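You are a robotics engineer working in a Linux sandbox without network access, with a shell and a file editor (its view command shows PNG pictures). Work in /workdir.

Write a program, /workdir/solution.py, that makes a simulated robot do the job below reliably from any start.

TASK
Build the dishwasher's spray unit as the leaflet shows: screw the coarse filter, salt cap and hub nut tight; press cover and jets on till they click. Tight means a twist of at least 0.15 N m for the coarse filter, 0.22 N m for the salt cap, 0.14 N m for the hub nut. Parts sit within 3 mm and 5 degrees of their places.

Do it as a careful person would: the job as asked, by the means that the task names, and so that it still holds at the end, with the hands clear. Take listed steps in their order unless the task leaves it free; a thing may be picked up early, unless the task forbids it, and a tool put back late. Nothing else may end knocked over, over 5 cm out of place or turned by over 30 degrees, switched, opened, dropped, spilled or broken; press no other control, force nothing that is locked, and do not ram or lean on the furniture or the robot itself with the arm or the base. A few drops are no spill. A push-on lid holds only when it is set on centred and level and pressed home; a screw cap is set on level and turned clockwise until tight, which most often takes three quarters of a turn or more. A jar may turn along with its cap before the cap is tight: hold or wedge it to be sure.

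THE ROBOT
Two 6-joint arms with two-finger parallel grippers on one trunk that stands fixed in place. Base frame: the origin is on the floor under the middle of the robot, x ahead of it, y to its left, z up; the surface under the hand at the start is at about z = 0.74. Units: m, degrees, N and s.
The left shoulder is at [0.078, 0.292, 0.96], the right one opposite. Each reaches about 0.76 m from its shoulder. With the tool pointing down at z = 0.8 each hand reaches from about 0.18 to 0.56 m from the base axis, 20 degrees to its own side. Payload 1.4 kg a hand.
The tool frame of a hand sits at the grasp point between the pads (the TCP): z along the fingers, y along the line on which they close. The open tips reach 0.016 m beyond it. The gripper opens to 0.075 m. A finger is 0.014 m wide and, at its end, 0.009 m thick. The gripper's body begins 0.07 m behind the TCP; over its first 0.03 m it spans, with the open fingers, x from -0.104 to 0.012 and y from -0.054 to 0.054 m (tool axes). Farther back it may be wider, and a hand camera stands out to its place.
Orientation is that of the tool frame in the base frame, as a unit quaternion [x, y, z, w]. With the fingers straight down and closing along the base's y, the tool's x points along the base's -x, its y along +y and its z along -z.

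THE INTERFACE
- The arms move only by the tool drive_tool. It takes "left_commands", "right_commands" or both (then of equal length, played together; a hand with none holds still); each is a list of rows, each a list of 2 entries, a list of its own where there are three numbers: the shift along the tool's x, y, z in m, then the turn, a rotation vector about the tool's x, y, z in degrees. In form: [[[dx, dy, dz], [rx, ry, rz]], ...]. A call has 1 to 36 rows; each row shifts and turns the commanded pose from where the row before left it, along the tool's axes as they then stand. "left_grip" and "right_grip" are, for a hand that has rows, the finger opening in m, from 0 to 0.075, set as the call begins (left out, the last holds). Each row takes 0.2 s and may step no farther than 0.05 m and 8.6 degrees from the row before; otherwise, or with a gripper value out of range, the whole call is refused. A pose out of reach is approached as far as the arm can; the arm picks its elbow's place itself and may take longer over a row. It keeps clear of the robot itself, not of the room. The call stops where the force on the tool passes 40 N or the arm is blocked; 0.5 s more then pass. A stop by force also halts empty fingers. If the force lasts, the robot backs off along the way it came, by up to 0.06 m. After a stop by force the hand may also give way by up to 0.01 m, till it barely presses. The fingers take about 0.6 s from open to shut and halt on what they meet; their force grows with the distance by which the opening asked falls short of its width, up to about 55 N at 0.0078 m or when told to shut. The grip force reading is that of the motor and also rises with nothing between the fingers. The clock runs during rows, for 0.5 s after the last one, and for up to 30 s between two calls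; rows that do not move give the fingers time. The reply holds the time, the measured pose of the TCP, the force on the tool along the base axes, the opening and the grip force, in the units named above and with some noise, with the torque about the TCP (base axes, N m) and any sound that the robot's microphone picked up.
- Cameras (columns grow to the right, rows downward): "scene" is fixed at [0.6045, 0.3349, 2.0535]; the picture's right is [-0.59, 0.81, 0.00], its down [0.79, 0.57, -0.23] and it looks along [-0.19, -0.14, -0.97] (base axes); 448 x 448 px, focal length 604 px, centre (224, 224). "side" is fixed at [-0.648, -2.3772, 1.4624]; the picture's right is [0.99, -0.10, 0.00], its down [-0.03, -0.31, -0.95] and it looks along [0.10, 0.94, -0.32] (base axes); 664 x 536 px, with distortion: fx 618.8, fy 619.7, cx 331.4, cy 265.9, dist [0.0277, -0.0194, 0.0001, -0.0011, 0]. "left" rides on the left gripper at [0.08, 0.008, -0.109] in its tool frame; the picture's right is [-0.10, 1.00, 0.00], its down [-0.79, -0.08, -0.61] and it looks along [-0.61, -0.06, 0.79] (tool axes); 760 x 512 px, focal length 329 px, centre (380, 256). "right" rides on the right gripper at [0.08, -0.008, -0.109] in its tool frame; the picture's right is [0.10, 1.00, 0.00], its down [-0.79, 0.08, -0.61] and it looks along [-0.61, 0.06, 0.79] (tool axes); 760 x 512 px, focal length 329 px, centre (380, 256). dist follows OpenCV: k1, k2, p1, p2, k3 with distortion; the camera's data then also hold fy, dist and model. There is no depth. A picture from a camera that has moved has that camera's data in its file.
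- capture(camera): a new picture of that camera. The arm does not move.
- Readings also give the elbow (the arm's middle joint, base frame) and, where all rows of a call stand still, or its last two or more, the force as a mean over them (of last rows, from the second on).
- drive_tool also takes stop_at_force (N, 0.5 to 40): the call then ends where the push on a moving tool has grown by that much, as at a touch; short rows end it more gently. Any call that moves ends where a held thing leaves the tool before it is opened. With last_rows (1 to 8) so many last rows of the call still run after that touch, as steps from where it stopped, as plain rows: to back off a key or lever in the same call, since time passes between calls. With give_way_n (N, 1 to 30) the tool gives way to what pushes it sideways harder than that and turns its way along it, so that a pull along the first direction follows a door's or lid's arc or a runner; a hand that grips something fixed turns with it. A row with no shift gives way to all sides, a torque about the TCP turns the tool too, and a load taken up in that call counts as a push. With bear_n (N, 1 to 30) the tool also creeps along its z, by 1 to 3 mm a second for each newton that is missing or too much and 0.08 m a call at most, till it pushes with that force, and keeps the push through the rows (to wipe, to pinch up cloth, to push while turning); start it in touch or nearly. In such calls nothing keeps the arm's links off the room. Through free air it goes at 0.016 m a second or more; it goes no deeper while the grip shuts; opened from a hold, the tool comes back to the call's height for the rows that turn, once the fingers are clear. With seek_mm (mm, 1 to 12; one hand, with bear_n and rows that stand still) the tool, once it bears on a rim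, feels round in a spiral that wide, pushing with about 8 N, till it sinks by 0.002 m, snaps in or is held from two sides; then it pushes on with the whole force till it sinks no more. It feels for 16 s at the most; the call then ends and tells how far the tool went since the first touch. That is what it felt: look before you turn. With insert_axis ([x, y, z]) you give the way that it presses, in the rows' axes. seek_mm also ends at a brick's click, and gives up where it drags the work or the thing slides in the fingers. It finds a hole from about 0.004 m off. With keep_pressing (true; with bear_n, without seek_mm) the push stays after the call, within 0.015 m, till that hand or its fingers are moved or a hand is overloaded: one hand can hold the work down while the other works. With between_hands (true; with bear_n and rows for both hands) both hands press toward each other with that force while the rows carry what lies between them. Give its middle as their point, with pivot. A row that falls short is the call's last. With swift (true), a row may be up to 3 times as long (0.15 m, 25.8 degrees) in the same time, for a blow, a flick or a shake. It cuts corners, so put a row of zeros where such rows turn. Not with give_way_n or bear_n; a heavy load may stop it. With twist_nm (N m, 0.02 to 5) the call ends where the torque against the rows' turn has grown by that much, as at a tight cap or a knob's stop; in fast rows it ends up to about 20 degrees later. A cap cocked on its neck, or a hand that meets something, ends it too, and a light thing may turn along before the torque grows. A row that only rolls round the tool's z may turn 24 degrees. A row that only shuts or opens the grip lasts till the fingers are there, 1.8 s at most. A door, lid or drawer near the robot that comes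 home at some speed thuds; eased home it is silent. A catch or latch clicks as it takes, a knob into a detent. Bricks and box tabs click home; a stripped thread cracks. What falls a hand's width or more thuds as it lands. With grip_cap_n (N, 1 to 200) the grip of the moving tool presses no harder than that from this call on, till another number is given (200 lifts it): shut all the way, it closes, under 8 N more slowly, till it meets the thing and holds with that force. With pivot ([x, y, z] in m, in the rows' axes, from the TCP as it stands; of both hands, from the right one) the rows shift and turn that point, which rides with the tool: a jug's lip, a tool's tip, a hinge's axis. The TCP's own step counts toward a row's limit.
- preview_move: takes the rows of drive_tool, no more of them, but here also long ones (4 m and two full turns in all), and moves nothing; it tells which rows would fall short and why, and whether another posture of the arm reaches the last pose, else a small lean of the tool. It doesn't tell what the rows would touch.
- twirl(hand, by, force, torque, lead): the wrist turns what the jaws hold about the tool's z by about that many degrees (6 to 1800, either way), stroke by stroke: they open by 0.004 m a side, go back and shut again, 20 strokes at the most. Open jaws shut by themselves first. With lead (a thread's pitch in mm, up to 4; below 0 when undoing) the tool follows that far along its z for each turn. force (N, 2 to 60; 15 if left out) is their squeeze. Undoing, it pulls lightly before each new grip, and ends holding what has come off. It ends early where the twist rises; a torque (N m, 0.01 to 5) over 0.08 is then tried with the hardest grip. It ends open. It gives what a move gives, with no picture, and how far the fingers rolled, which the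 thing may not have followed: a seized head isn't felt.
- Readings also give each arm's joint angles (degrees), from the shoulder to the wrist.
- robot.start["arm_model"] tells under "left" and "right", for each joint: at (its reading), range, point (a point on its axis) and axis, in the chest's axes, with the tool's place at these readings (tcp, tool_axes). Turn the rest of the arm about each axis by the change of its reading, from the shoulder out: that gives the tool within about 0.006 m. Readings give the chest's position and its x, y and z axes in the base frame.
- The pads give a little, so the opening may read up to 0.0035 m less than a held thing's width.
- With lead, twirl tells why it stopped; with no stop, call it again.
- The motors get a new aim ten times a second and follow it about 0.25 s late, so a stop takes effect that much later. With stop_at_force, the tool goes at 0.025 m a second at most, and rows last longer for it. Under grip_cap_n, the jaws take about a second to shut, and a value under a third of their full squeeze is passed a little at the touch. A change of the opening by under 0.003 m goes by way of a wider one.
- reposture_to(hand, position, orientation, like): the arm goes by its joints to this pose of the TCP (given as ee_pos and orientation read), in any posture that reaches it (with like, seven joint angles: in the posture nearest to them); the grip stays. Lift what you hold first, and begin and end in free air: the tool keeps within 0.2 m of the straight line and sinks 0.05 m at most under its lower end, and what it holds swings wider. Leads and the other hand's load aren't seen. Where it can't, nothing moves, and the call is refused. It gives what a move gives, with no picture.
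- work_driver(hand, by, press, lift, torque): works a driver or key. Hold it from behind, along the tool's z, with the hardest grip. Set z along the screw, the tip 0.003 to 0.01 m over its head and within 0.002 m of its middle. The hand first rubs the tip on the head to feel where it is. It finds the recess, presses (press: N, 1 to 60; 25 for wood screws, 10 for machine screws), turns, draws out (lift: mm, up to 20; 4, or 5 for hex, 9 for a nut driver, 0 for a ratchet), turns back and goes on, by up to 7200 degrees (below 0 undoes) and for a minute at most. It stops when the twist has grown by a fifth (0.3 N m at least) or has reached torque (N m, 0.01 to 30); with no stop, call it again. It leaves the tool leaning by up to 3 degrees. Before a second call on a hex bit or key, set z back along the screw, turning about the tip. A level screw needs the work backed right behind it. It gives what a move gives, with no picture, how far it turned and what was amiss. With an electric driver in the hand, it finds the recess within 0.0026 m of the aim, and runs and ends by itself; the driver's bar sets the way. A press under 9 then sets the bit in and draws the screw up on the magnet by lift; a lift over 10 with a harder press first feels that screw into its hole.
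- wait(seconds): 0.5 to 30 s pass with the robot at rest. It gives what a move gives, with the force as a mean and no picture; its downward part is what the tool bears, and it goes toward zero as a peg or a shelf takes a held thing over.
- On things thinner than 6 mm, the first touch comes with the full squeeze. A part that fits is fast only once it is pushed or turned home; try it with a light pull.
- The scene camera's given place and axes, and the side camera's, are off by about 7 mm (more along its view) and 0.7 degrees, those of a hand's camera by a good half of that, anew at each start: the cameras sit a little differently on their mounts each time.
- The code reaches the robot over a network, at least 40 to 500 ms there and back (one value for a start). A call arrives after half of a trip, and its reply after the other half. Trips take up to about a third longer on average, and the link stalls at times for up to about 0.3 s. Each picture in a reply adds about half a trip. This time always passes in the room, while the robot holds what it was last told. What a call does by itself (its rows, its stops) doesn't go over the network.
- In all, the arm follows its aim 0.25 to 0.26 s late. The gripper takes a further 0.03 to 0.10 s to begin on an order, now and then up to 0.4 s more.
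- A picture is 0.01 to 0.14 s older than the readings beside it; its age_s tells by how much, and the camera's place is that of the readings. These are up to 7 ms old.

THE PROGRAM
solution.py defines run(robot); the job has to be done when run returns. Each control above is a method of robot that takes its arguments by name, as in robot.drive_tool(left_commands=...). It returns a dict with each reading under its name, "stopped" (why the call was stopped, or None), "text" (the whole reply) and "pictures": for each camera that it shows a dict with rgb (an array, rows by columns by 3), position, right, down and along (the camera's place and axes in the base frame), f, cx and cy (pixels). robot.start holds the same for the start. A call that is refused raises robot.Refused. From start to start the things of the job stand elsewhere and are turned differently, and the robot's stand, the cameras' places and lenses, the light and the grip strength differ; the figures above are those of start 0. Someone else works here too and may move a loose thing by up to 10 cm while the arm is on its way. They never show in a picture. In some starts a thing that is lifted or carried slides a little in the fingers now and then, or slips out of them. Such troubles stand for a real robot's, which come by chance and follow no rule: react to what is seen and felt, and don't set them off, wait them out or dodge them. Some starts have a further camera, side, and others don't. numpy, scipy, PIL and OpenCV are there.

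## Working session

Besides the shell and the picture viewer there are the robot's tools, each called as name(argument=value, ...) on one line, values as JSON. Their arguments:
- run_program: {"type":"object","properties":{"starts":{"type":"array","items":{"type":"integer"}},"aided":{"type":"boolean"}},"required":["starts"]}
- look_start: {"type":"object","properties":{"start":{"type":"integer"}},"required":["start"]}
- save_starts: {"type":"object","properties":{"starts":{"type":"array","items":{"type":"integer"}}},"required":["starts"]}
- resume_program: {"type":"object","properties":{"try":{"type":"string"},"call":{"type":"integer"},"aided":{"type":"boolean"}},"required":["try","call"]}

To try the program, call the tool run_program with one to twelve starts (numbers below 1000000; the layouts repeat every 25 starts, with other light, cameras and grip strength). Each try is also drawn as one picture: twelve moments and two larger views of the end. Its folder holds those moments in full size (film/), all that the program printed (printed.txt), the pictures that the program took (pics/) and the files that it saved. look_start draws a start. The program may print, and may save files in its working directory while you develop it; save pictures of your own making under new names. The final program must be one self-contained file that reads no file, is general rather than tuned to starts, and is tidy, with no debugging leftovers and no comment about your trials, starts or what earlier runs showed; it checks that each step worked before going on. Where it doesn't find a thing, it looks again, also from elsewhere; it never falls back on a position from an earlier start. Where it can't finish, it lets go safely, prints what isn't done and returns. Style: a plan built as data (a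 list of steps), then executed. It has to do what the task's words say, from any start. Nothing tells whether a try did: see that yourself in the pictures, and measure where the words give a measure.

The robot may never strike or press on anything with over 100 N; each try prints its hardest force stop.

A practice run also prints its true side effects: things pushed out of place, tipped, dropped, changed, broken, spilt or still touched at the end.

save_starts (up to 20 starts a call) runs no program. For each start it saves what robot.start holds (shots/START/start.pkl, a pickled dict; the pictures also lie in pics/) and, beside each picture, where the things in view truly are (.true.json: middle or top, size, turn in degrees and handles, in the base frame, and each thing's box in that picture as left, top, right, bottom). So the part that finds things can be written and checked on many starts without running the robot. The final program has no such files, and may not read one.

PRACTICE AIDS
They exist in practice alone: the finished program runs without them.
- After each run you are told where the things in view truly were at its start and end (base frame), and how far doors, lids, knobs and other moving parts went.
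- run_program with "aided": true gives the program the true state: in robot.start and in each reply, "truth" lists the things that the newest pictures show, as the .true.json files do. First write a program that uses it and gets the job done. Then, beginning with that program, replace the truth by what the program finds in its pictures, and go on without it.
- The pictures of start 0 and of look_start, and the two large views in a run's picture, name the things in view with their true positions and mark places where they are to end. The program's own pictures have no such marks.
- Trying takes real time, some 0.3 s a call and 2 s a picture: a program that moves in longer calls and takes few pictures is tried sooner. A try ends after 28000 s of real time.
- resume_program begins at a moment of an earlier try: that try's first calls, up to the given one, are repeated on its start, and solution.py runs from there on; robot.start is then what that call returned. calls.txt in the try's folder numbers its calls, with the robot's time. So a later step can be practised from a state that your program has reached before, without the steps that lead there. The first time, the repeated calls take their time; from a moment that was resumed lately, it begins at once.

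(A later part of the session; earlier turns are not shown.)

```bash
cd /workdir; cat src/vision.py src/world.py
```

```text
# ---------------------------------------------------------------- pictures

OPPONENT = np.float32([(1 / 3, 1 / 3, 1 / 3), (1, -1, 0), (0.5, 0.5, -1)])


def spread(shift, degrees):
    """A covariance for a pose: shift in mm and turn in degrees, each as one number or one for each axis."""
    return np.diag(np.r_[np.ones(3) * shift / 1000, np.radians(np.ones(3) * degrees)] ** 2 + 1e-12)


def reframed(covariance, rotation):
    both = np.kron(np.eye(2), rotation)
    return both @ covariance @ both.T


def sample(image, pixels):
    flat = pixels.astype(np.float32).reshape(len(pixels), -1, 2)
    return cv2.remap(image, flat, None, cv2.INTER_LINEAR, borderMode=cv2.BORDER_REPLICATE).reshape(pixels.shape[:-1] + image.shape[2:])


def contrast(step, cue):
    """How well colour steps (inside minus outside) agree with the cues; with no cue, any step counts."""
    return np.where(cue.any(-1), np.sum(step * cue, -1), np.linalg.norm(step * (1, 1.3, 1.3), axis=-1))


def hidden(eye, points, things, margin=0.001):
    """Which points lie behind the things, given as pairs of shape and pose."""
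    behind = np.zeros(len(points), bool)
    for shape, at in things:
        behind |= shape.hides(apply(inverse(at), eye), apply(inverse(at), points), margin)
    return behind


@dataclass
class Fit:
    pose: np.ndarray
    information: np.ndarray = None
    share: float = 0.0
    count: int = 0

    def good(self, share=0.6, count=12):
        return self.share >= share and self.count >= count


class Picture:
    """A hand camera's picture, white-balanced on the grey fingers, with that camera's pose and the pixels that they leave free."""

    def __init__(self, shot, camera, mount, width):
        self.f, self.centre, self.camera = shot["f"], np.array([shot["cx"], shot["cy"]]) - 0.5, mount
        hand = np.zeros(shot["rgb"].shape[:2], np.uint8)
        for side in (1, -1):
            beyond = np.array([(0.006, 0.026, -0.060), (0.006, 0.026, -0.085), (-0.06, 0.002, -0.085), (-0.06, 0.002, -0.04)])
            corners = np.vstack([finger_corners(width, side), (beyond + (0, width / 2, 0)) * (1, side, 1)])
            cv2.fillPoly(hand, [np.int32(self.project(corners) + 0.5)], 1)
        grey = np.median(shot["rgb"][:380][hand[:380] > 0], 0) + 1
        self.rgb = shot["rgb"].astype(np.float32) * np.float32(grey.mean() / grey)
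        self.colour = self.rgb @ OPPONENT.T
        rail = self.project([(0.006, -0.07, -0.058), (0.006, 0.07, -0.058), (0.006, 0.07, -0.1), (0.006, -0.07, -0.1)])
        cv2.fillPoly(hand, [np.int32(rail)], 1)
        self.free = cv2.dilate(hand, np.ones((7, 7), np.uint8)) == 0
        self.free[:2] = self.free[430:] = self.free[:, :2] = self.free[:, -2:] = False
        self.camera = camera

    def project(self, points):
        local = apply(inverse(self.camera), points)
        return local[..., :2] / np.maximum(local[..., 2:], 0.005) * self.f + self.centre

    def shows(self, pixels):
        whole = np.clip(pixels + 0.5, 0, np.array(self.free.shape[::-1]) - 1).astype(int)
        return self.free[whole[..., 1], whole[..., 0]]

    def screens(self, shape, at, others):
        """Those of the other things that may stand between the camera and this one."""
        def cone(shape, at):
            ray = apply(at, shape.bounds.mean(0)) - self.camera[:3, 3]
            sine = np.linalg.norm(np.ptp(shape.bounds, axis=0)) / 2 / np.linalg.norm(ray)
            return unit(ray), np.arcsin(sine) if sine < 1 else np.pi
        ray, half = cone(shape, at)
        return [other for other in others if np.arccos(min(1, cone(*other)[0] @ ray)) < half + cone(*other)[1] + 0.05]

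    def edges(self, shape, at, others=(), masked=True):
        """The shape's edge points that should show: their indices, places, pixels and outward normals in the picture."""
        eye = apply(inverse(at), self.camera[:3, 3])
        local, out, seen = shape.outline(eye)
        seen &= ~shape.hides(eye, local + 0.0008 * out + 0.002 * unit(eye - local))
        points = apply(at, local)
        pixels = self.project(points)
        if masked:
            seen &= self.shows(pixels)
        seen[seen] = ~hidden(self.camera[:3, 3], points[seen], others)
        index = np.flatnonzero(seen)
        along = unit(self.project(apply(at, local[index] + 1e-4 * shape.edges[index, 3:6])) - pixels[index])
        normals = along[:, ::-1] * (-1, 1)
        outward = self.project(apply(at, local[index] + 1e-4 * out[index])) - pixels[index]
        return index, points[index], pixels[index], normals * np.sign(np.sum(normals * outward, 1, keepdims=True))

    def probe(self, pixels, normals, offsets):
        """The colours across each edge point at these offsets, averaged a little along the edge."""
        along = normals[:, ::-1] * (-1, 1)
        line = pixels[:, None] + offsets[:, None] * normals[:, None]
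        return sum(sample(self.colour, line + step * along[:, None]) for step in (-1.2, 0, 1.2)) / 3

    def sweep(self, shape, at, reach, others=(), masked=True):
        """Slides the shape's outline over the picture, up to reach pixels: the best score and its shift."""
        index, _, pixels, normals = self.edges(shape, at, others, masked)
        if len(index) < 8:
            return 0.0, np.zeros(2)
        keep = slice(None, None, 1 + len(index) // 110)
        pixels, normals, cues = pixels[keep], normals[keep], shape.edges[index[keep], 14:]
        steps = np.linspace(-reach, reach, 2 * min(15, int(reach / 1.5 + 0.99)) + 1)
        shifts = np.stack(np.meshgrid(steps, steps), -1).reshape(-1, 2)
        gap = max(1.8, reach / 15)
        moved = pixels[:, None] + shifts
        step = sample(self.colour, moved - gap * normals[:, None]) - sample(self.colour, moved + gap * normals[:, None])
        strength = np.maximum(contrast(step, cues[:, None]), 0)
        score = np.mean(strength / (strength + 25) * (self.shows(moved) if masked else 1), 0)
        best = np.argmax(score * (1 - 0.1 * np.sum(shifts ** 2, 1) / max(reach, 1) ** 2))
        return score[best], shifts[best]

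    def fit(self, shape, start, covariance, others=(), reach=0.0, masked=True, guess=None):
        """The pose near start (known to within covariance) at which the shape's edges lie on the picture's."""
        at, stiffness, bias = start if guess is None else guess, np.linalg.inv(covariance), 0.0
        prior = np.block([[stiffness, np.zeros((6, 1))], [np.zeros((1, 6)), 1 / 0.25 ** 2]])
        others = self.screens(shape, at, others)
        shift = self.sweep(shape, at, reach, others, masked)[1] if reach else np.zeros(2)
        for span in (7, 5, 4, 3, 2.5, 2, 2) if reach else (4, 3, 2.5, 2, 2):
            index, points, pixels, normals = self.edges(shape, at, others, masked)
            if len(index) < 6:
                return Fit(start)
            offsets = np.arange(-span - 1.5, span + 1.6, 0.5)
            colours = self.probe(pixels + shift, normals, offsets)
            strength = contrast(colours[:, :-4] - colours[:, 4:], shape.edges[index, None, 14:])
            before, middle, after = strength[:, :-2], strength[:, 1:-1], strength[:, 2:]
            peaks = np.where((middle >= before) & (middle > after), np.maximum(middle, 0), 0)
            best = np.arange(len(index)), np.argmax(np.sqrt(peaks) * np.exp(-(offsets[3:-3] / span) ** 2), 1)
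            fine = 0.25 * (before[best] - after[best]) / (before[best] - 2 * middle[best] + after[best] - 1e-6)
            gaps = offsets[3:-3][best[1]] + np.clip(fine, -0.25, 0.25) + normals @ shift - bias
            clear = np.clip((peaks[best] - 4) / 16, 0, 1)

            local = apply(inverse(self.camera), points)
            slope = np.c_[normals, -np.sum(normals * local[:, :2], 1) / local[:, 2]] * self.f / local[:, 2:] @ self.camera[:3, :3].T
            jacobian = np.c_[slope, np.cross(points - at[:3, 3], slope), np.ones(len(index))]
            misses, error = gaps - normals @ shift, np.r_[difference(at, start), bias]
            for _ in range(3):
                weights = clear / (1 + (misses / (0.35 * span)) ** 2) ** 2 / 0.7 ** 2
                normal = jacobian.T @ (weights[:, None] * jacobian)
                step = np.linalg.solve(normal + prior, jacobian.T @ (weights * gaps) - prior @ error)
                misses = gaps - jacobian @ step
            at, bias, shift = nudged(at, step[:6]), bias + step[6], np.zeros(2)
        hits = (np.abs(misses) < 1.0) & (clear > 0.15)
        information = normal[:6, :6] - np.outer(normal[:6, 6], normal[:6, 6]) / (normal[6, 6] + prior[6, 6])
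        return Fit(at, information, hits.mean(), int(hits.sum()))

    def plan(self, height, low, high, cell, others=()):
        """This picture's colours as seen from straight above on a level plane, where they are valid, and their places."""
        xs, ys = (np.arange(a, b, cell) for a, b in zip(low, high))
        points = np.stack([*np.meshgrid(xs, ys, indexing="ij"), np.full((len(xs), len(ys)), height)], -1)
        pixels = self.project(points)
        valid = self.shows(pixels) & (unit(self.camera[:3, 3] - points)[..., 2] > 0.45)
        valid[valid] = ~hidden(self.camera[:3, 3], points[valid], others)
        return sample(cv2.blur(self.colour, (2, 2)), pixels + 0.5), valid, points


def ring_mean(image, valid, inner, outer, cell):
    """The mean of a plan view over a ring around each cell, and the share of that ring that is valid."""
    size = int(outer / cell + 1)
    radius = np.hypot(*np.mgrid[-size:size + 1, -size:size + 1]) * cell
    kernel = np.float32(np.clip((outer - radius) / cell + 0.5, 0, 1) * (np.clip((radius - inner) / cell + 0.5, 0, 1) if inner else 1))
    total, share = (cv2.filter2D(np.float32(a), -1, kernel / kernel.sum(), borderType=cv2.BORDER_CONSTANT) for a in (image * valid, valid))
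    return total / np.maximum(share, 0.05), share


def peaks_of(score, least, apart, most):
    """The cells of the highest peaks of a score, apart cells from each other."""
    score, found = score.copy(), []
    while len(found) < most and score.max() > least:
        i, j = np.unravel_index(np.argmax(score), score.shape)
        found.append((i, j))
        score[max(0, i - apart):i + apart + 1, max(0, j - apart):j + apart + 1] = least
    return found


def find_tub(picture):
    """Looks for the salt neck, a light ring with dark inside and around it, and turns the tub's outline about it."""
    cell, fits = 0.002, []
    colour, valid, points = picture.plan(NECK_TOP, (-0.3, -0.7), (0.4, 0.7), cell)
    light = np.log(colour[..., 0] + 10)
    (inside, _), (ring, seen), (around, _) = (ring_mean(light, valid, *band, cell) for band in ((0, 0.012), (0.016, 0.020), (0.025, 0.031)))
    for i, j in peaks_of((ring - np.maximum(inside, around)) * (seen > 0.6), 0.12, 10, 3):
        starts = [pose(points[i, j] - turn(Z, angle) @ (*NECK, NECK_TOP), turn(Z, angle)) for angle in range(-80, 81, 4)]
        scores = np.array([[picture.sweep(TUB, at, 9)[0] * len(picture.edges(TUB, at)[0]) ** 0.5] for at in starts])
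        for k, _ in peaks_of(scores, 0, 1, 3):
            fit = picture.fit(TUB, starts[k], spread(10, 3), reach=10)
            fits.append(picture.fit(TUB, starts[k], spread(10, 3), reach=4, guess=fit.pose))
            if fits[-1].good(0.86, 150):
                return fits[-1]
    return Fit(pose())


def find_fingers(picture, width, depths):
    """Where the tool lies in a picture whose camera stands at its supposed mount."""
    shape, view = fingers_shape(width), picture.camera[:3, 2]
    starts = sorted((pose(depth * view) for depth in depths), key=lambda at: -picture.sweep(shape, at, 30, masked=False)[0])
    fits = [picture.fit(shape, pose(), spread(4, 0.3), reach=30, masked=False, guess=start) for start in starts[:3]]
    fits = [picture.fit(shape, pose(), spread(4, 0.3), reach=4, masked=False, guess=fit.pose) for fit in fits]
    return max(fits, key=lambda fit: fit.count)


def likeness(colour, paint):
    """From 0 to 1, how well the colours of a plan view match a paint. White must also outshine its surroundings."""
    light = colour[..., 0]
    match = np.clip(1.6 - np.linalg.norm(colour[..., 1:] / (3 * light[..., None] + 10) - paint[:2], axis=-1) / paint[2], 0, 1)
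    if paint is WHITE_PAINT:
        match *= np.clip(5 * light / (cv2.medianBlur(np.uint8(np.minimum(light, 255)), 35) + 1.0) - 5.1, 0, 1)
    return match


@lru_cache(maxsize=None)
def stencil(kind, angle, cell):
    """A filter that weighs a part's top view against a band around it."""
    size = int(kind.radius / cell) + 6
    grid = np.stack([*np.mgrid[-size:size + 1, -size:size + 1] * cell, np.zeros((2 * size + 1,) * 2)], -1)
    inside = np.uint8(kind.shape.hides(100 * Z, grid.reshape(-1, 3) @ turn(Z, angle)).reshape(grid.shape[:2]))
    away = cv2.distanceTransform(1 - inside, cv2.DIST_L2, 3)
    band = (away > 1.5) & (away < 5)
    return np.float32(inside / inside.sum() - band / band.sum())


def candidates(picture, kind, level, area, others):
    """The poses within an area, standing at that level, at which the picture has a patch of a part's colour and form."""
    cell = 0.002 if kind.radius < 0.05 else 0.004
    colour, valid, points = picture.plan(level + kind.face, *area, cell, others)
    match = np.float32((likeness(colour, kind.paint) - 0.5) * valid)
    angles = np.arange(0, kind.period or 1, 5 if kind.radius > 0.12 else 10)
    scores = np.array([cv2.filter2D(match, -1, stencil(kind, angle, cell), borderType=cv2.BORDER_CONSTANT) for angle in angles])
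    for i, j in peaks_of(scores.max(0), 0.33, int(kind.radius / cell), 4):
        starts = [pose(points[i, j] - kind.face * Z, turn(Z, angle)) for angle in angles[scores[:, i, j] > 0.9 * scores[:, i, j].max()]]
        near = picture.screens(kind.shape, starts[0], others)
        yield max(starts, key=lambda at: picture.sweep(kind.shape, at, 4, near)[0]) if kind.period else starts[0]


def painted(picture, kind, at, others):
    """Whether a part's visible top has its colour; a white one must be lighter than the ground on all sides."""
    reach = np.ones(2) * max(kind.radius, 0.036)
    colour, valid, points = picture.plan(at[2, 3] + kind.face, at[:2, 3] - reach, at[:2, 3] + reach, 0.002, others)
    match, colour, points = likeness(colour, kind.paint)[valid], colour[valid], apply(inverse(at), points[valid]) * (1, 1, 0)
    top = kind.shape.hides(100 * Z, points, -0.001)
    if not top.any() or match[top].mean() < 0.5:
        return False
    if kind.paint is WHITE_PAINT:
        band, sector = np.abs(np.hypot(*points.T[:2]) - kind.radius - 0.005) < 0.003, angle_about(Z, X, points) // 45
        return all(np.median(colour[band & (sector == k), 0]) < 0.93 * np.median(colour[top, 0]) for k in np.unique(sector[band]))
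    return True


# ---------------------------------------------------------------- what stands where

@dataclass(eq=False)
class Part:
    kind: Kind
    pose: np.ndarray = None   # in the tub's frame; None while it is not known
    loose: bool = True        # False once it is in a hand or mounted


class Scene:
    """The parts' places as the pictures so far have shown them."""

    def __init__(self, trunk):
        self.fixed = [(TUB, pose()), (FIXTURES, pose()), LEAFLET, (TRUNK, trunk)]
        self.parts = [Part(kind) for kind in KINDS.values() for _ in range(2 if "jet" in kind.name else 1)]
        self.rest = self.named("washer rest")[0]

    def named(self, name):
        return [part for part in self.parts if part.kind.name == name]

    def things(self, *but):
        return self.fixed + [(part.kind.shape, part.pose) for part in self.parts if part.pose is not None and part not in but]

    def level(self, kind, at):
        """The height at which a part would stand there: on the bench, or for a ring on the rest's bar."""
        if kind.face > 0.007 or kind.period:
            return 0.0
        return REST_TOP * (self.rest.pose is None or np.all(np.abs(apply(inverse(self.rest.pose), at[:3, 3])[:2]) < (0.062, 0.014)))

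    def recognise(self, picture, part, at):
        """The part's pose if the picture shows it at about that one, and whether the place was in plain view."""
        kind, others = part.kind, picture.screens(part.kind.shape, at, self.things(part))
        whole = len(picture.edges(kind.shape, at, masked=False)[0])
        shown = len(picture.edges(kind.shape, at, others)[0]) / max(whole, 1)
        steep = unit(picture.camera[:3, 3] - at[:3, 3])[2]
        if shown < 0.55 or steep < 0.5:
            return None, False
        doubt = spread((8, 8, 1.5 * (kind.radius > 0.05)), (0, 0, 8 * bool(kind.period)))
        fit = picture.fit(kind.shape, at, doubt, others, reach=9)
        if kind.period:
            fit = picture.fit(kind.shape, at, doubt, others, reach=3, guess=fit.pose)
        if fit.good(0.64, 0.45 * whole) and (painted(picture, kind, fit.pose, others) or part.pose is not None and fit.share > 0.85):
            return fit.pose, True
        return None, shown > 0.8 and steep > 0.6

    def free(self, part, at):
        """Whether the part could stand there without being inside a fixture or a larger thing."""
        core, smaller = apply(at, part.kind.spheres[:, :3]), [p for p in self.parts[self.parts.index(part):] if p.kind is not part.kind]
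        return all(np.mean(shape.distance(apply(inverse(there), core)) < 0) < 0.25 for shape, there in self.things(part, *smaller))

    def update(self, picture):
        """Follows the loose parts that a picture shows and searches it for missing ones. Returns those it saw."""
        seen = []
        for part in (part for part in self.parts if part.loose):
            found = None
            if part.pose is not None:
                part.pose[2, 3] = self.level(part.kind, part.pose)
                found, plain = self.recognise(picture, part, part.pose)
                if plain or not self.free(part, part.pose):
                    part.pose = found
            if part.pose is None:
                part.pose = found = self.search(picture, part)
            if found is not None:
                seen.append(part)
        return seen

    def search(self, picture, part):
        for level in {self.level(part.kind, self.rest.pose), 0.0} if self.rest.pose is not None else {self.level(part.kind, pose())}:
            for at in candidates(picture, part.kind, level, AREA, self.fixed[:1]):
                if self.level(part.kind, at) == level and self.free(part, at):
                    found = self.recognise(picture, part, at)[0]
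                    if found is not None and self.free(part, found):
                        return found
        return None
```

```bash
cd /workdir; cat src/arm.py src/planner.py
```

```text
# ---------------------------------------------------------------- arms

JOINTS = [0, 1, 3, 4, 5, 6]
DOWN = np.diag([-1.0, 1.0, -1.0])
OPEN = 0.075
PLAY = np.array([0.13, 0.25, 0.17, 0.22, 0.22, 0.2])   # degrees by which each joint trails its command
STIFFNESS = 620    # N for each metre by which the command lies below what the tool touches
LEAST_ELBOW = 28   # degrees; a straighter arm follows badly
STILL = [[0, 0, 0], [0, 0, 0]]


def exact(axes):
    """The rotation nearest to three rounded axes."""
    return Rotation.from_matrix(np.transpose(axes)).as_matrix()


def camera_of(shot):
    return pose(shot["position"], exact([shot["right"], shot["down"], shot["along"]]))


def eased(length, pace):
    """The shares of a way at each row, for a soft start and end."""
    return (1 - np.cos(np.linspace(0, np.pi, int(1.5 * length / pace) + 2)[1:, None])) / 2


class Chain:
    """An arm's kinematics as its motors know them: a swivel, three parallel joints and a wrist. Angles in degrees."""

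    def __init__(self, model, chest):
        self.home, self.limits, points, axes = (np.array(model[key], float)[JOINTS] for key in ("at", "range", "point", "axis"))
        self.limits[2, 0] = LEAST_ELBOW
        self.points, self.axes = apply(chest, points), unit(axes) @ chest[:3, :3].T
        self.tool = chest @ pose(model["tcp"], exact(model["tool_axes"]))
        self.wrist = self.points[5] + self.axes[5] * dot(self.points[4] - self.points[5], self.axes[5])

    def forward(self, joints):
        T = self.tool
        for i in reversed(range(6)):
            rotation = turn(self.axes[i], joints[..., i] - self.home[i])
            T = pose(self.points[i] - rotation @ self.points[i], rotation) @ T
        return T

    def solve(self, T):
        """The joints for poses; where one is too far, the elbow's angle lies below its limit."""
        (swivel, hinge, _, _, side, shaft), points = self.axes, self.points
        rotation = T[..., :3, :3] @ self.tool[:3, :3].T
        wrist = T[..., :3, 3] + turned(rotation, self.wrist - self.tool[:3, 3]) - points[0]
        swing = angle_about(swivel, self.wrist - points[0], wrist)
        rotation, wrist = turn(swivel, -swing) @ rotation, points[0] + turned(turn(swivel, -swing), wrist)
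        new_shaft = turned(rotation, shaft)
        new_side = unit(np.cross(hinge, new_shaft)) * np.sign(dot(side, np.cross(hinge, shaft)))
        pitch = angle_about(hinge, side, new_side)
        yaw = angle_about(new_side, turned(turn(hinge, pitch), shaft), new_shaft)
        roll = angle_about(new_shaft, new_side, turned(rotation, side))
        span = wrist + turned(turn(hinge, pitch), points[3] - self.wrist) - points[1]
        upper, fore, span = (v - dot(v, hinge)[..., None] * hinge for v in (points[2] - points[1], points[3] - points[2], span))
        cosine = (dot(span, span) - dot(upper, upper) - dot(fore, fore)) / (2 * np.sqrt(dot(upper, upper) * dot(fore, fore)))
        elbow = np.degrees(np.arccos(np.clip(cosine, -1, 1))) - angle_about(hinge, upper, fore)
        kept = np.maximum(elbow, LEAST_ELBOW - self.home[2])
        shoulder = angle_about(hinge, upper + turned(turn(hinge, kept), fore), span)
        return wrap(self.home + np.stack([swing, shoulder, elbow, pitch - shoulder - kept, yaw, roll], -1))

    def slack(self, joints):
        """How many degrees the joints stay within their limits."""
        return np.minimum(joints - self.limits[:, 0], self.limits[:, 1] - joints).min(-1)


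class Arm:
    """One arm. Its errors (joint offsets, sag, base, camera mount) turn readings into true poses and back."""

    DOUBT = np.r_[[0.4] * 3, [2.2] * 3, [0.0015] * 3, np.radians([0.15, 0.3, 0.2]), [0.004] * 3, np.radians([0.3] * 3)]
    EASY = np.array([0.0, 30, 90, 60, 90, 0])

    def __init__(self, robot, hand):
        self.robot, self.hand, self.side = robot, hand, 1 if hand == "left" else -1
        start = robot.start
        self.chain = Chain(start["arm_model"][hand], pose(start["chest position"], exact(start["chest axes"])))
        self.leaning, self.mount_offsets = np.zeros(6), []
        self.part, self.hold, self.parked, self.sounds = None, None, False, []
        self.calibrate(np.zeros(len(self.DOUBT)), pose())
        self.read(start)
        self.given_mount = inverse(self.reading) @ camera_of(start["pictures"][hand])

    def read(self, reply):
        self.reply, self.width, self.force = reply, reply[self.hand + "_width"], reply[self.hand + "_wrist_force"]
        self.sounds += re.findall(r"snap|click|pop|crack|thud", str(reply.get("heard")))
        self.reading = pose(reply[self.hand + "_ee_pos"], Rotation.from_quat(reply[self.hand + "_orientation"]).as_matrix())
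        self.joints = self.chain.solve(self.reading)

    def rest(self):
        """Waits till the arm has stopped swinging."""
        for _ in range(8):
            before = self.reading
            self.read(self.robot.wait(seconds=0.5))
            if np.abs(difference(self.reading, before)[:3]).max() < 0.00025:
                break

    def capture(self):
        """Takes a picture at rest. The camera's place in it is the newest and finest reading of the arm."""
        self.rest()
        shot = self.robot.capture(camera=self.hand)["pictures"][self.hand]
        self.mount_offsets.append(difference(inverse(self.reading) @ camera_of(shot), self.given_mount))
        self.joints = self.chain.solve(camera_of(shot) @ inverse(nudged(self.given_mount, np.median(self.mount_offsets, 0))))
        return shot

    def bend(self, joints, errors):
        """By how much the joints truly differ from their readings: their offsets, and the sag under the arm's weight."""
        slopes = np.concatenate([np.cumsum(joints[..., 1:4], -1) - (0, 14, 0), 90 - joints[..., 4:5]], -1)
        return errors[:6] + np.sin(np.radians(slopes)) @ np.diag([0, 0.55, 0.25, 0.9, 0.4, 0])[1:5]

    def base(self, errors):
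        """Where the arm is truly mounted, given that its readings are nearly right in an easy posture."""
        lean = rot(errors[9:12] + (0, -0.0168, 0))
        read, bent = self.chain.forward(np.array([self.EASY, self.EASY + self.bend(self.EASY, errors)]))[:, :3, 3]
        return pose(read - lean @ bent + errors[6:9] + (-0.0006, 0, 0.0016), lean)

    def bent(self, joints, errors):
        return self.chain.forward(joints + self.bend(joints, errors))

    def true(self, joints):
        """Where the tool is at these readings, in the tub's frame."""
        return self.stand @ self.bent(joints, self.errors)

    def mount(self, errors=None):
        return nudged(self.given_mount, (self.errors if errors is None else errors)[12:])

    def calibrate(self, errors, tub):
        self.errors, self.stand = errors, inverse(tub) @ self.base(errors)

    def aim(self, T):
        """The joint readings at which the tool truly is at T."""
        joints = self.chain.solve(inverse(self.stand) @ T)
        return joints - self.bend(joints - self.errors[:6], self.errors)

    def reaches(self, T, spare=1.0):
        return self.chain.slack(self.aim(T)) > spare

    @property
    def tool(self):
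        return self.true(self.joints)

    @property
    def held(self):
        """Where the part in the hand is."""
        return self.tool @ inverse(self.hold)

    def call(self, rows, grip=None, **options):
        self.read(self.robot.drive_tool(**{self.hand + "_commands": rows}, **({} if grip is None else {self.hand + "_grip": float(grip)}), **options))
        return self.reply

    def follow(self, path, grip=None, play=PLAY, **options):
        """Leads the joints through a path, a row for each step, with the command ahead by the play of each joint."""
        last, commands = self.joints, [self.joints + play * self.leaning]
        for joints in path:
            moving = np.abs(joints - last) > 0.025
            self.leaning, last = np.where(moving, np.sign(joints - last), self.leaning), np.where(moving, joints, last)
            commands.append(last + play * self.leaning)
        poses = self.chain.forward(np.array(commands))
        rows = []
        for A, B in zip(poses, poses[1:]):
            step = difference(B, A)
            count = int(max(np.linalg.norm(step[:3]) / 0.049, np.linalg.norm(step[3:]) / np.radians(8.4))) + 1
            for k in range(count):
                back = (rot(step[3:] * k / count) @ A[:3, :3]).T
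                rows.append([(back @ step[:3] / count).tolist(), np.degrees(back @ step[3:] / count).tolist()])
        for k in range(0, len(rows), 36):
            if self.call(rows[k:k + 36], grip, **options)["stopped"]:
                break
        return self.reply["stopped"]

    def line(self, start, end, pace):
        """The joints along a straight way, drawn in where it is out of reach."""
        step = difference(end, start)
        return self.within_limits(self.aim(nudged(start, eased(max(np.linalg.norm(step[:3]), 0.3 * np.linalg.norm(step[3:])), pace) * step)))

    def sweep(self, start, end, pace):
        """The joints on their own straight way between two poses."""
        start, end = self.within_limits(self.aim(start)), self.within_limits(self.aim(end))
        step = difference(self.true(end), self.true(start))
        return start + eased(max(np.linalg.norm(step[:3]), np.abs(end - start).max() / 190), pace) * (end - start)

    def within_limits(self, joints):
        return np.clip(joints, self.chain.limits[:, 0], self.chain.limits[:, 1] - 0.5)

    def go(self, goal, pace=0.01, grip=None, **options):
        return self.follow(self.line(self.tool, goal, pace), grip, **options)

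    def push(self, depth, force):
        """Goes down by about that much, or till it pushes with that force. Returns whether it met it."""
        stopped = self.go(shifted(self.tool, -(depth + force / (0.8 * STIFFNESS)) * Z), 0.004, stop_at_force=force)
        self.relax()
        return bool(stopped)

    def relax(self):
        """Takes the weight off whatever the tool bears on."""
        for _ in range(4):
            if self.force[2] > 3:
                self.go(shifted(self.tool, 0.8 * self.force[2] / STIFFNESS * Z))

    def miss(self, goal):
        step = difference(goal, self.tool)
        return max(np.linalg.norm(step[:2]), 0.5 * abs(step[2]), 0.04 * np.linalg.norm(step[3:]))

    def settle(self, goal, tolerance=0.0004, tries=9):
        """Takes out what friction has left of a move, in ever smaller steps."""
        for _ in range(tries):
            if self.miss(goal) < tolerance:
                break
            gain = 1 if self.miss(goal) > 0.002 else np.array([0.7, 0.7, 0.45, 0.3, 0.3, 0.3])
            if self.follow(self.line(self.tool, nudged(self.tool, gain * difference(goal, self.tool)), 0.005), play=PLAY / 2):
                break
        return self.miss(goal)


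class Calibration:
    """Finds the errors of both arms and the tub's place from all sightings of the tub and of the fingers."""

    def __init__(self, arms):
        self.arms, self.place, self.sightings = arms, np.array([0.4, 0, 0]), {arm: ([], []) for arm in arms}
        for arm in arms:
            arm.calibrate(arm.errors, self.tub)

    @staticmethod
    def on_bench(place):
        return pose((*place[:2], BENCH), turn(Z, place[2]))

    @property
    def tub(self):
        return self.on_bench(self.place)

    def seen(self, arm, is_tub):
        return len(self.sightings[arm][is_tub])

    def add(self, arm, camera, fit, is_tub):
        """A fit made with the camera supposed there: of the tub in the room, or of the fingers in the tool's frame."""
        noise = np.linalg.inv(spread(0.6, 0.12) if is_tub else spread(0.3, 0.25))
        values, vectors = np.linalg.eigh(noise - noise @ np.linalg.solve(fit.information + noise, noise))
        if is_tub and not any(self.seen(other, True) for other in self.arms):
            self.place = np.r_[(self.tub @ fit.pose)[:2, 3], heading(self.tub @ fit.pose)]
        self.sightings[arm][is_tub].append((arm.joints, inverse(camera) @ fit.pose, (vectors * np.sqrt(np.maximum(values, 0))).T))

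    def misses(self, guess):
        misses = [(guess[:3] - self.place) * 1e-3]
        for arm, errors in zip(self.arms, np.split(guess[3:] * np.tile(Arm.DOUBT, 2), 2)):
            for is_tub, sightings in enumerate(self.sightings[arm]):
                if sightings:
                    joints, seen, weights = map(np.array, zip(*sightings))
                    seen = arm.mount(errors) @ seen
                    if is_tub:
                        seen = inverse(self.on_bench(guess)) @ arm.base(errors) @ arm.bent(joints, errors) @ seen
                    miss = turned(weights, difference(seen, pose()))
                    size = dot(miss, miss)[:, None] + 1e-9
                    misses.append((miss * np.sqrt(30 * np.log1p(size / 30) / size)).ravel())
        return np.concatenate(misses + [guess[3:]])

    def solve(self):
        guess = np.concatenate([self.place] + [arm.errors / Arm.DOUBT for arm in self.arms])
        guess = least_squares(self.misses, guess, x_scale="jac", max_nfev=12, ftol=1e-4).x
        self.place = guess[:3]
        for arm, errors in zip(self.arms, np.split(guess[3:], 2)):
            arm.calibrate(errors * Arm.DOUBT, self.tub)


# ---------------------------------------------------------------- choosing poses and ways

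TIP = 0.016         # from the grasp point to the fingertips
HOVER = 0.07        # from where a part is looked at before it is gripped
MARGIN = 0.010      # by which the fingers open wider than a part
YAWS = pose(rotation=turn(Z, np.arange(0.0, 360, 10)))
NEVER = 1e3         # the cost of what cannot be done


class Failure(Exception):
    """A step, or an attempt at it, cannot go on."""


def attitude(yaw, tilt):
    """The tool pointing down, leaning toward its camera by tilt."""
    return turn(Z, np.asarray(yaw, float)) @ turn(-Y, np.asarray(tilt, float)) @ DOWN


def hold_for(grip, yaw, tilt, aside=0.0):
    """The tool's pose in a part's frame: its fingertips at the grip's height, and their pads across the part's middle."""
    rotation = attitude(yaw, tilt)
    lowest = min((rotation @ (x, 0, TIP))[2] for x in (-0.007, 0.007))
    pad = rotation @ (aside, 0, TIP - 0.005)
    return pose((grip.xy[0] - pad[0], grip.xy[1] - pad[1], grip.height - lowest), rotation)


def gaps(tools, spheres, things, ground=0.0):
    """For each pose of the tool, how far each of its spheres stays from the bench and the things, up to 0.04 m."""
    centres = apply(tools, spheres[:, :3])
    nearest = np.minimum(centres[..., 2] - ground, spheres[:, 3] + 0.04)
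    for shape, at in things:
        local = apply(inverse(at), centres)
        near = np.maximum(shape.bounds[0] - local, local - shape.bounds[1]).max(-1) < nearest
        nearest[near] = np.minimum(nearest[near], shape.distance(local[near]))
    return nearest - spheres[:, 3]


def strain(arm, tools):
    """The cost of tool poses for the joints: it grows toward their limits and toward a straight elbow."""
    joints = arm.aim(tools)
    slack = arm.chain.slack(joints)
    return np.where(slack > 1, 4 / np.maximum(slack, 1) + np.maximum(50 - joints[..., 2], 0) / 15 + np.abs(joints[..., 5]) / 400, NEVER)


def cost_of(arm, ways, width, things):
    """The cost of short ways of the hand, given as (choices, poses along the way, 4, 4)."""
    costs = strain(arm, ways.reshape(-1, 4, 4)).reshape(ways.shape[:2]).max(1)
    possible = costs < NEVER
    if possible.any():
        spheres = hand_spheres(width)
        room = gaps(ways[possible].reshape(-1, 4, 4), spheres, things).reshape(possible.sum(), ways.shape[1], -1).min(1)
        costs[possible] += np.sum(np.clip(1 - room / 0.012, 0, 2) ** 3, 1) + NEVER * (room.min(1) < -0.0005)
    return costs


def screened(camera, kind, at, things):
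    """The share of a part's outline that the things hide from a camera."""
    local, _, seen = kind.shape.outline(apply(inverse(at), camera[:3, 3]))
    return hidden(camera[:3, 3], apply(at, local[seen][::3]), things).mean()


def pick_costs(arm, kind, places, grip, hold, things):
    """The cost of gripping a part at each of these places, coming along the fingers with the part in view."""
    tools = places @ hold
    ways = [tools @ pose(-back * Z) for back in (0, 0.015, 0.04, HOVER)] + [shifted(tools, 0.02 * Z)]
    costs = cost_of(arm, np.stack(ways, 1), grip.width + MARGIN, things)
    for k in np.flatnonzero(costs < NEVER):
        costs[k] += 3 * screened(ways[3][k] @ arm.mount(), kind, places[k], things[:1])
    return costs


def place_costs(arm, places, grip, hold, rise, things, swing=0):
    """The cost of bringing a held part down on each of these places from that height, turning it and letting it go."""
    ways = [shifted(places @ hold, up * Z) for up in np.linspace(0, rise, 3)]
    ways += [places @ pose(rotation=turn(Z, -angle)) @ hold for angle in range(30, swing + 1, 30)]
    return cost_of(arm, np.stack(ways, 1), grip.width + MARGIN, things)


def route(arm, goal, spheres, things, pace):
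    """Joints that lead up, across and down to a pose, clear of the things and above any that may have been moved."""
    start, best = arm.tool, (-1, None)
    allowed = min(0.012, gaps(np.array([start, goal]), spheres, things).min()) - 0.003
    ground = 0.05 if np.linalg.norm(difference(goal, start) * (1, 1, 0, 0.1, 0.1, 0.1)) > 0.03 else -1
    for height in np.arange(min(start[2, 3], goal[2, 3]), 0.36, 0.025):
        above, beyond = (shifted(T, max(0, height - T[2, 3]) * Z) for T in (start, goal))
        legs = arm.line(start, above, pace), arm.line(beyond, goal, pace)
        for via in [], [pose(beyond[:3, 3], above[:3, :3])], [pose(above[:3, 3], beyond[:3, :3])]:
            stops = [above, *via, beyond]
            across = np.vstack([arm.sweep(a, b, pace) for a, b in zip(stops, stops[1:])])
            room = gaps(arm.true(across), spheres, things, ground).min() - (0.02 if ground > 0 else allowed)
            room = min(room, gaps(arm.true(np.vstack(legs)), spheres, things).min() - allowed)
            best = max(best, (room, np.vstack([legs[0], across, legs[1]])), key=lambda way: way[0])
            if room >= 0:
                return best[1]
    if best[0] < -0.012:
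        raise Failure("no free way for the " + arm.hand + " hand")
    return best[1]


def sidestep(arm, hand, load, things):
    """The level shift after which a part that was just gripped can rise freely, as from under the tub's edge."""
    shifts = np.array([0 * X] + [far * turn(Z, angle) @ X for far in (0.008, 0.016, 0.03, 0.045) for angle in range(0, 360, 30)])
    costs = []
    for shift in shifts:
        along = gaps(shifted(arm.tool, np.linspace(0, 1, 4)[:, None] * shift + 0.003 * Z), np.vstack([hand, load]), things, -1).min(1)
        rising = shifted(arm.tool, shift + np.arange(0.012, 0.1, 0.012)[:, None] * Z)
        room = gaps(rising, np.vstack([hand, load]), things, -1).min()
        costs.append(np.linalg.norm(shift) + 6 * max(0, 0.006 - room) + 6 * max(0, min(along[0], 0.004) - along.min())
                     + 0.1 * (not arm.reaches(rising[0])))
    return shifts[np.argmin(costs)]


def viewpoints(arm, cells, things):
    """Poses from which a hand can look over the bench, and which cells each of them shows well."""
    x, y, yaw, tilt = (g.ravel() for g in np.meshgrid(np.arange(-0.15, 0.25, 0.06), np.arange(-0.35, 0.36, 0.07), np.arange(0, 360, 30), (0, 15, 30)))
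    tools = pose(np.c_[x, y, np.full(len(x), 0.17)], attitude(yaw, tilt))
    tools = tools[arm.chain.slack(arm.aim(tools)) > 5]
    tools = tools[gaps(tools, hand_spheres(OPEN), things).min(1) > 0.025]
    return tools, np.array([in_view(tool @ arm.mount(), cells, things) for tool in tools])


def in_view(camera, cells, things):
    """Which cells a hand's camera sees steeply, from near by and clear of its fingers."""
    local = apply(inverse(camera), cells)
    across, down = (local[:, :2] / np.maximum(local[:, 2:], 0.01)).T
    far = np.linalg.norm(local, axis=1)
    shown = (np.abs(across) < 1.0) & (-0.7 < down) & (down < -0.12) & (far < 0.45) & (camera[2, 3] > 0.68 * far)
    shown[shown] = ~hidden(camera[:3, 3], cells[shown], things, 0.004)
    return shown
```

```bash
cd /workdir; cat src/job.py src/skills.py
```

```text
# ---------------------------------------------------------------- looking

class Workplace:
    """The two arms, what they know of themselves and of the bench, and their moves through free air."""

    def __init__(self, robot):
        self.robot, self.arms = robot, [Arm(robot, hand) for hand in ("left", "right")]
        self.calibration = Calibration(self.arms)
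        self.scene = Scene(inverse(self.calibration.tub))
        self.cells = np.stack(np.meshgrid(*(np.arange(a + 0.05, b - 0.02, 0.015) for a, b in zip(*AREA)), 0.008), -1).reshape(-1, 3)
        self.views = {}

    def obstacles(self, arm, *but):
        other = self.arms[arm.side > 0]
        return self.scene.things(*but) + [(Shape([((-0.11, -0.06, -0.3), (0.1, 0.06, 0.02))]), other.tool)]

    def load(self, arm):
        """The spheres of what the hand holds, in the tool's frame."""
        if arm.part is None:
            return np.zeros((0, 4))
        return np.c_[apply(inverse(arm.hold), arm.part.kind.spheres[:, :3]), arm.part.kind.spheres[:, 3]]

    def travel(self, arm, goal):
        """Brings a hand to a pose in free air, after the other one has made room."""
        other = self.arms[arm.side > 0]
        if not other.parked:
            other.parked = True
            self.fly(other, inverse(self.calibration.tub) @ pose((0.24, other.side * 0.365, 1.03), attitude(other.side * 20, 0)))
        arm.parked = False
        self.fly(arm, goal)

    def fly(self, arm, goal):
        spheres = np.vstack([hand_spheres(OPEN), self.load(arm)])
        path = route(arm, goal, spheres, self.obstacles(arm), 0.03 if arm.part else 0.04)
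        if arm.follow(path, None if arm.part else OPEN):
            raise Failure(f"the {arm.hand} hand was stopped on its way: {arm.reply['stopped']}")
        arm.settle(goal, 0.003, 2)

    def picture(self, arm, shot, joints=None):
        return Picture(shot, arm.true(arm.joints if joints is None else joints) @ arm.mount(), arm.mount(), arm.width)

    def look(self, arm):
        """Takes a picture and learns from the fingers and the tub in it how the arm truly stands."""
        shot, calibration = arm.capture(), self.calibration
        if arm.width > OPEN - 0.003:
            picture = Picture(shot, arm.mount(), arm.mount(), arm.width)
            if calibration.seen(arm, False):
                fit = picture.fit(fingers_shape(arm.width), pose(), spread(2, 0.3), reach=4, masked=False)
            else:
                fit = find_fingers(picture, arm.width, np.arange(-0.012, 0.013, 0.002))
            if fit.good(0.7):
                calibration.add(arm, picture.camera, fit, False)
                if calibration.seen(arm, False) == 1:
                    calibration.solve()
        picture, known = self.picture(arm, shot), calibration.seen(arm, True)
        others = self.scene.things()[3:] + ([(arm.part.kind.shape, arm.tool @ inverse(arm.hold))] if arm.part else [])
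        doubt = spread(12, 3) if known < 3 else spread(4, 0.8)
        fit = picture.fit(TUB, pose(), doubt, others, reach=(45, 25, 20, 10)[min(known, 3)])
        fit = picture.fit(TUB, pose(), doubt, others, reach=4, guess=fit.pose)
        if not known and not fit.good(0.86, 150):
            fit = find_tub(picture)
        note("look", arm.hand, "tub %.2f %d" % (fit.share, fit.count), mm(fit.pose))
        if fit.good(0.84, 70):
            calibration.add(arm, picture.camera, fit, True)
            calibration.solve()
            self.scene.fixed[3] = TRUNK, inverse(calibration.tub)
        return shot

    def facing(self, arm, target, distance, yaws, part=None):
        """A free pose in reach from which the hand's camera looks down on a point, and on a part there, if there is one."""
        rotations = attitude(*(g.ravel() for g in np.meshgrid(yaws, (0, 10, 20, 30, 40))))
        tools = pose(target - distance * rotations[:, :, 2], rotations)
        costs = strain(arm, tools) - 10 * unit((tools @ arm.mount())[:, :3, 3] - target)[:, 2]
        costs += NEVER * (gaps(tools, hand_spheres(OPEN), self.scene.things()).min(1) < 0.025)
        for k in np.flatnonzero(costs < NEVER / 2) if part else ():
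            costs[k] += 30 * screened(tools[k] @ arm.mount(), part.kind, part.pose, self.scene.things(part))
        return tools[np.argmin(costs)] if costs.min() < NEVER / 2 else None

    def calibrate(self):
        """Finds the tub, and has each hand look at it from several sides."""
        for arm in self.arms:
            if arm.tool[2, 3] < 0.25:
                arm.go(shifted(arm.tool, (0.26 - arm.tool[2, 3]) * Z), 0.03)
            self.look(arm)
        for y in 0, -0.2, 0.2, -0.1, 0.1:
            if not any(self.calibration.seen(arm, True) for arm in self.arms):
                arm = self.arms[y <= 0]
                self.travel(arm, self.facing(arm, np.array([0, y, 0.06]), 0.22, range(0, 360, 15)))
                self.look(arm)
        shots, target = [], np.array([0, -0.02, 0.08])
        for arm in self.arms:
            for k, (yaw, distance) in enumerate(((-60, 0.15), (60, 0.15), (0, 0.11), (-30, 0.18), (30, 0.18), (0, 0.2))):
                goal = self.facing(arm, target, distance, [yaw + angle_about(Z, X, target - apply(arm.stand, arm.chain.points[0]))])
                if goal is not None and (k < 3 or self.calibration.seen(arm, True) < 3):
                    self.travel(arm, goal)
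                    shots.append((arm, self.look(arm), arm.joints))
            if self.calibration.seen(arm, True) < 2:
                raise Failure(f"the {arm.hand} hand's camera does not find the tub")
        return [self.picture(*shot) for shot in shots]

    def survey(self, wanted, pictures=()):
        """Looks over the bench, each time where most is still unseen, till the wanted parts are all found."""
        solid = self.scene.fixed[:1] + self.scene.fixed[3:]
        for arm in self.arms:
            if arm not in self.views:
                self.views[arm] = viewpoints(arm, self.cells, self.scene.fixed)
        unseen, used = np.ones(len(self.cells)), {arm: np.zeros(len(self.views[arm][0]), bool) for arm in self.arms}
        for picture in pictures:
            self.scene.update(picture)
            unseen[in_view(picture.camera, self.cells, solid)] *= 0.2
        for _ in range(24):
            if all(part.pose is not None for part in wanted):
                return
            gains = {arm: (self.views[arm][1] @ unseen) * ~used[arm] * (0.6 if arm.parked else 1) for arm in self.arms}
            arm = max(self.arms, key=lambda arm: gains[arm].max())
            best = np.argmax(gains[arm])
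            used[arm][best] = True
            unseen[self.views[arm][1][best]] *= 0.1
            self.travel(arm, self.views[arm][0][best])
            self.scene.update(self.picture(arm, self.look(arm)))
            note("survey", arm.hand, [part.kind.name for part in wanted if part.pose is None])


# ---------------------------------------------------------------- choosing how to carry a part

@dataclass
class Carry:
    """One arm takes a part from where it lies (turned as in source) to a target, holding it so."""
    cost: float
    arm: Arm
    grip: Grip
    hold: np.ndarray
    source: np.ndarray = None
    target: np.ndarray = None


def holds(arms, grips, tilts):
    """All ways to hold a part, the plainest first."""
    found = [Carry(abs(tilt) / 5 + 2 * k, arm, grip, hold_for(grip, yaw, tilt))
             for k, grip in enumerate(grips) for tilt in tilts for yaw in grip.yaws or (0,) for arm in arms]
    return sorted(found, key=lambda carry: carry.cost)


def taking(carry, part, things):
    """The carry with the best way to pick the part up."""
    sources = part.pose[None] if carry.grip.yaws else part.pose @ YAWS
    costs = pick_costs(carry.arm, part.kind, sources, carry.grip, carry.hold, things)
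    return replace(carry, cost=carry.cost + costs.min(), source=sources[costs.argmin()])


def leaving(carry, targets, rise, things, swing):
    """The carry with the best of these places to bring the part down on."""
    costs = place_costs(carry.arm, targets, carry.grip, carry.hold, rise, things, swing)
    return replace(carry, cost=carry.cost + costs.min(), target=targets[costs.argmin()])


def cheapest(carries, complete, count=1):
    """The cheapest possible ones of some carries, given in the order of their own cost, once each is completed."""
    found = []
    for carry in carries:
        if len(found) >= count and carry.cost > found[count - 1].cost:
            break
        found = sorted(found + [done for done in [complete(carry)] if done.cost < NEVER], key=lambda done: done.cost)
    return found[:count]


def relay(part, fetches, mounts, things):
    """The best of the fetches, with a free place on the bench from which one of the mounts can take the part."""
    spots = pose(np.stack(np.meshgrid(np.arange(-0.08, 0.26, 0.02), np.arange(-0.36, 0.37, 0.02), 0), -1).reshape(-1, 3))
    places = spots[:, None] @ YAWS[::2]
    sample = places if part.kind.radius > 0.05 else places[:, :1]
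    room = gaps(sample.reshape(-1, 4, 4), part.kind.spheres, things + [BENCH_EDGE], -1).min(1).reshape(len(spots), -1)
    crowding = 5 * (1 - room / 0.04) + NEVER * (room < 0.012)
    best = None
    for fetch, mount in product(fetches, mounts):
        def total(leave, take):
            return leave + (take if mount.grip.yaws else take.min(1, keepdims=True)) + crowding[rows]
        rows = np.flatnonzero(crowding.min(1) < NEVER)
        rows = rows[np.argsort(total(strain(fetch.arm, places[rows] @ fetch.hold), strain(mount.arm, places[rows] @ mount.hold)).min(1))[:10]]
        near = places[rows].reshape(-1, 4, 4)
        costs = total(place_costs(fetch.arm, near, fetch.grip, fetch.hold, 0.05, things).reshape(len(rows), -1),
                      pick_costs(mount.arm, part.kind, near, mount.grip, mount.hold, things).reshape(len(rows), -1))
        if costs.min() + fetch.cost + mount.cost < (best.cost if best else NEVER):
            best = replace(fetch, cost=costs.min() + fetch.cost + mount.cost, target=near[costs.argmin()])
    return best


# ---------------------------------------------------------------- gripping and setting down

SQUEEZE = 35   # N


class Hands(Workplace):
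    """Gripping, carrying and setting down."""

    def locate(self, arm, part, hover):
        """Looks at a loose part from near by, and leaves the hand over it."""
        view = hover
        if screened(hover @ arm.mount(), part.kind, part.pose, self.scene.things(part)) > 0.25:
            view = self.facing(arm, part.pose[:3, 3], 0.13, range(0, 360, 15), part)
        self.travel(arm, hover if view is None else view)
        picture = self.picture(arm, self.look(arm))
        found = self.scene.recognise(picture, part, part.pose)[0]
        if found is None or np.linalg.norm(found[:3, 3] - part.pose[:3, 3]) > 0.008:
            part.pose = found
            self.scene.update(picture)
            raise Failure("it is not where it was")
        note("located", part.kind.name, mm(found, part.pose))
        part.pose = found
        if view is not hover:
            self.travel(arm, hover)

    def pick(self, part, carry):
        arm, grip, hold, part.pose = carry.arm, carry.grip, carry.hold, carry.source
        self.locate(arm, part, part.pose @ hold @ pose(-HOVER * Z))
        goal = part.pose @ hold
        near = goal @ pose(-(part.kind.face - grip.height + 0.006) * Z)
        arm.go(near, 0.015, grip.width + MARGIN, stop_at_force=15)
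        arm.settle(near, 0.001)
        stopped = arm.go(goal, 0.005, stop_at_force=10)
        if arm.miss(goal) > 0.003 and stopped:
            raise Failure("the fingers met something beside it")
        arm.settle(goal, 0.0006)
        note("down", stopped, mm(arm.tool, goal))
        arm.call([STILL], 0, grip_cap_n=SQUEEZE)
        note("shut", arm.width, arm.reply[arm.hand + "_gripper_force"])
        if not -0.005 < arm.width - grip.width < 0.002:
            arm.call([STILL], grip.width + MARGIN)
            raise Failure("the fingers did not close on it")
        off = apply(inverse(arm.tool), apply(part.pose, (*grip.xy, grip.height)))[1]
        arm.part, arm.hold, arm.grip = part, inverse(part.pose) @ arm.tool @ pose(off * Y), grip
        part.last, part.pose, part.loose = part.pose, None, False
        shift = sidestep(arm, hand_spheres(arm.width), self.load(arm), self.scene.things())
        if shift.any():
            arm.go(shifted(arm.tool, shift + 0.003 * Z), 0.006, stop_at_force=12)
        arm.go(shifted(arm.tool, 0.03 * Z), 0.008)
        note("lifted", arm.width, shift, said(arm.reply))
        self.check_grip(arm)

    def check_grip(self, arm):
        if abs(arm.width - arm.grip.width + 0.0015) > 0.004:
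            raise Failure("it slipped from the fingers")

    def check_hold(self, arm, picture):
        """Corrects where the part sits in the fingers."""
        kind = arm.part.kind
        doubt = reframed(spread((2, 0.6, 0.8), (0.5, 1, 1 * bool(kind.period))), arm.tool[:3, :3])
        fit = picture.fit(kind.shape, arm.held, doubt, reach=10)
        note("in hand %.2f %d" % (fit.share, fit.count), mm(inverse(arm.tool) @ fit.pose, inverse(arm.hold)))
        if fit.good(0.55):
            arm.hold = inverse(fit.pose) @ arm.tool
        return fit.good(0.55)

    def release(self, arm, back=0.05):
        """Opens the fingers and draws them back."""
        arm.relax()
        arm.call([STILL], arm.grip.width + MARGIN)
        arm.part = None
        arm.go(arm.tool @ pose(-0.02 * Z), 0.008)
        arm.go(shifted(arm.tool, (back - 0.02) * Z), 0.015)

    def lay_aside(self, arm, target):
        part = arm.part
        self.travel(arm, shifted(target, 0.03 * Z) @ arm.hold)
        self.check_grip(arm)
        self.check_hold(arm, self.picture(arm, self.look(arm)))
        arm.go(shifted(target, 0.008 * Z) @ arm.hold)
        arm.push(0.008, 6)
        note("aside", said(arm.reply), mm(arm.held, target))
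        part.pose, part.loose = pose(arm.held[:3, 3] * (1, 1, 0), turn(Z, heading(arm.held))), True
        self.release(arm)
```

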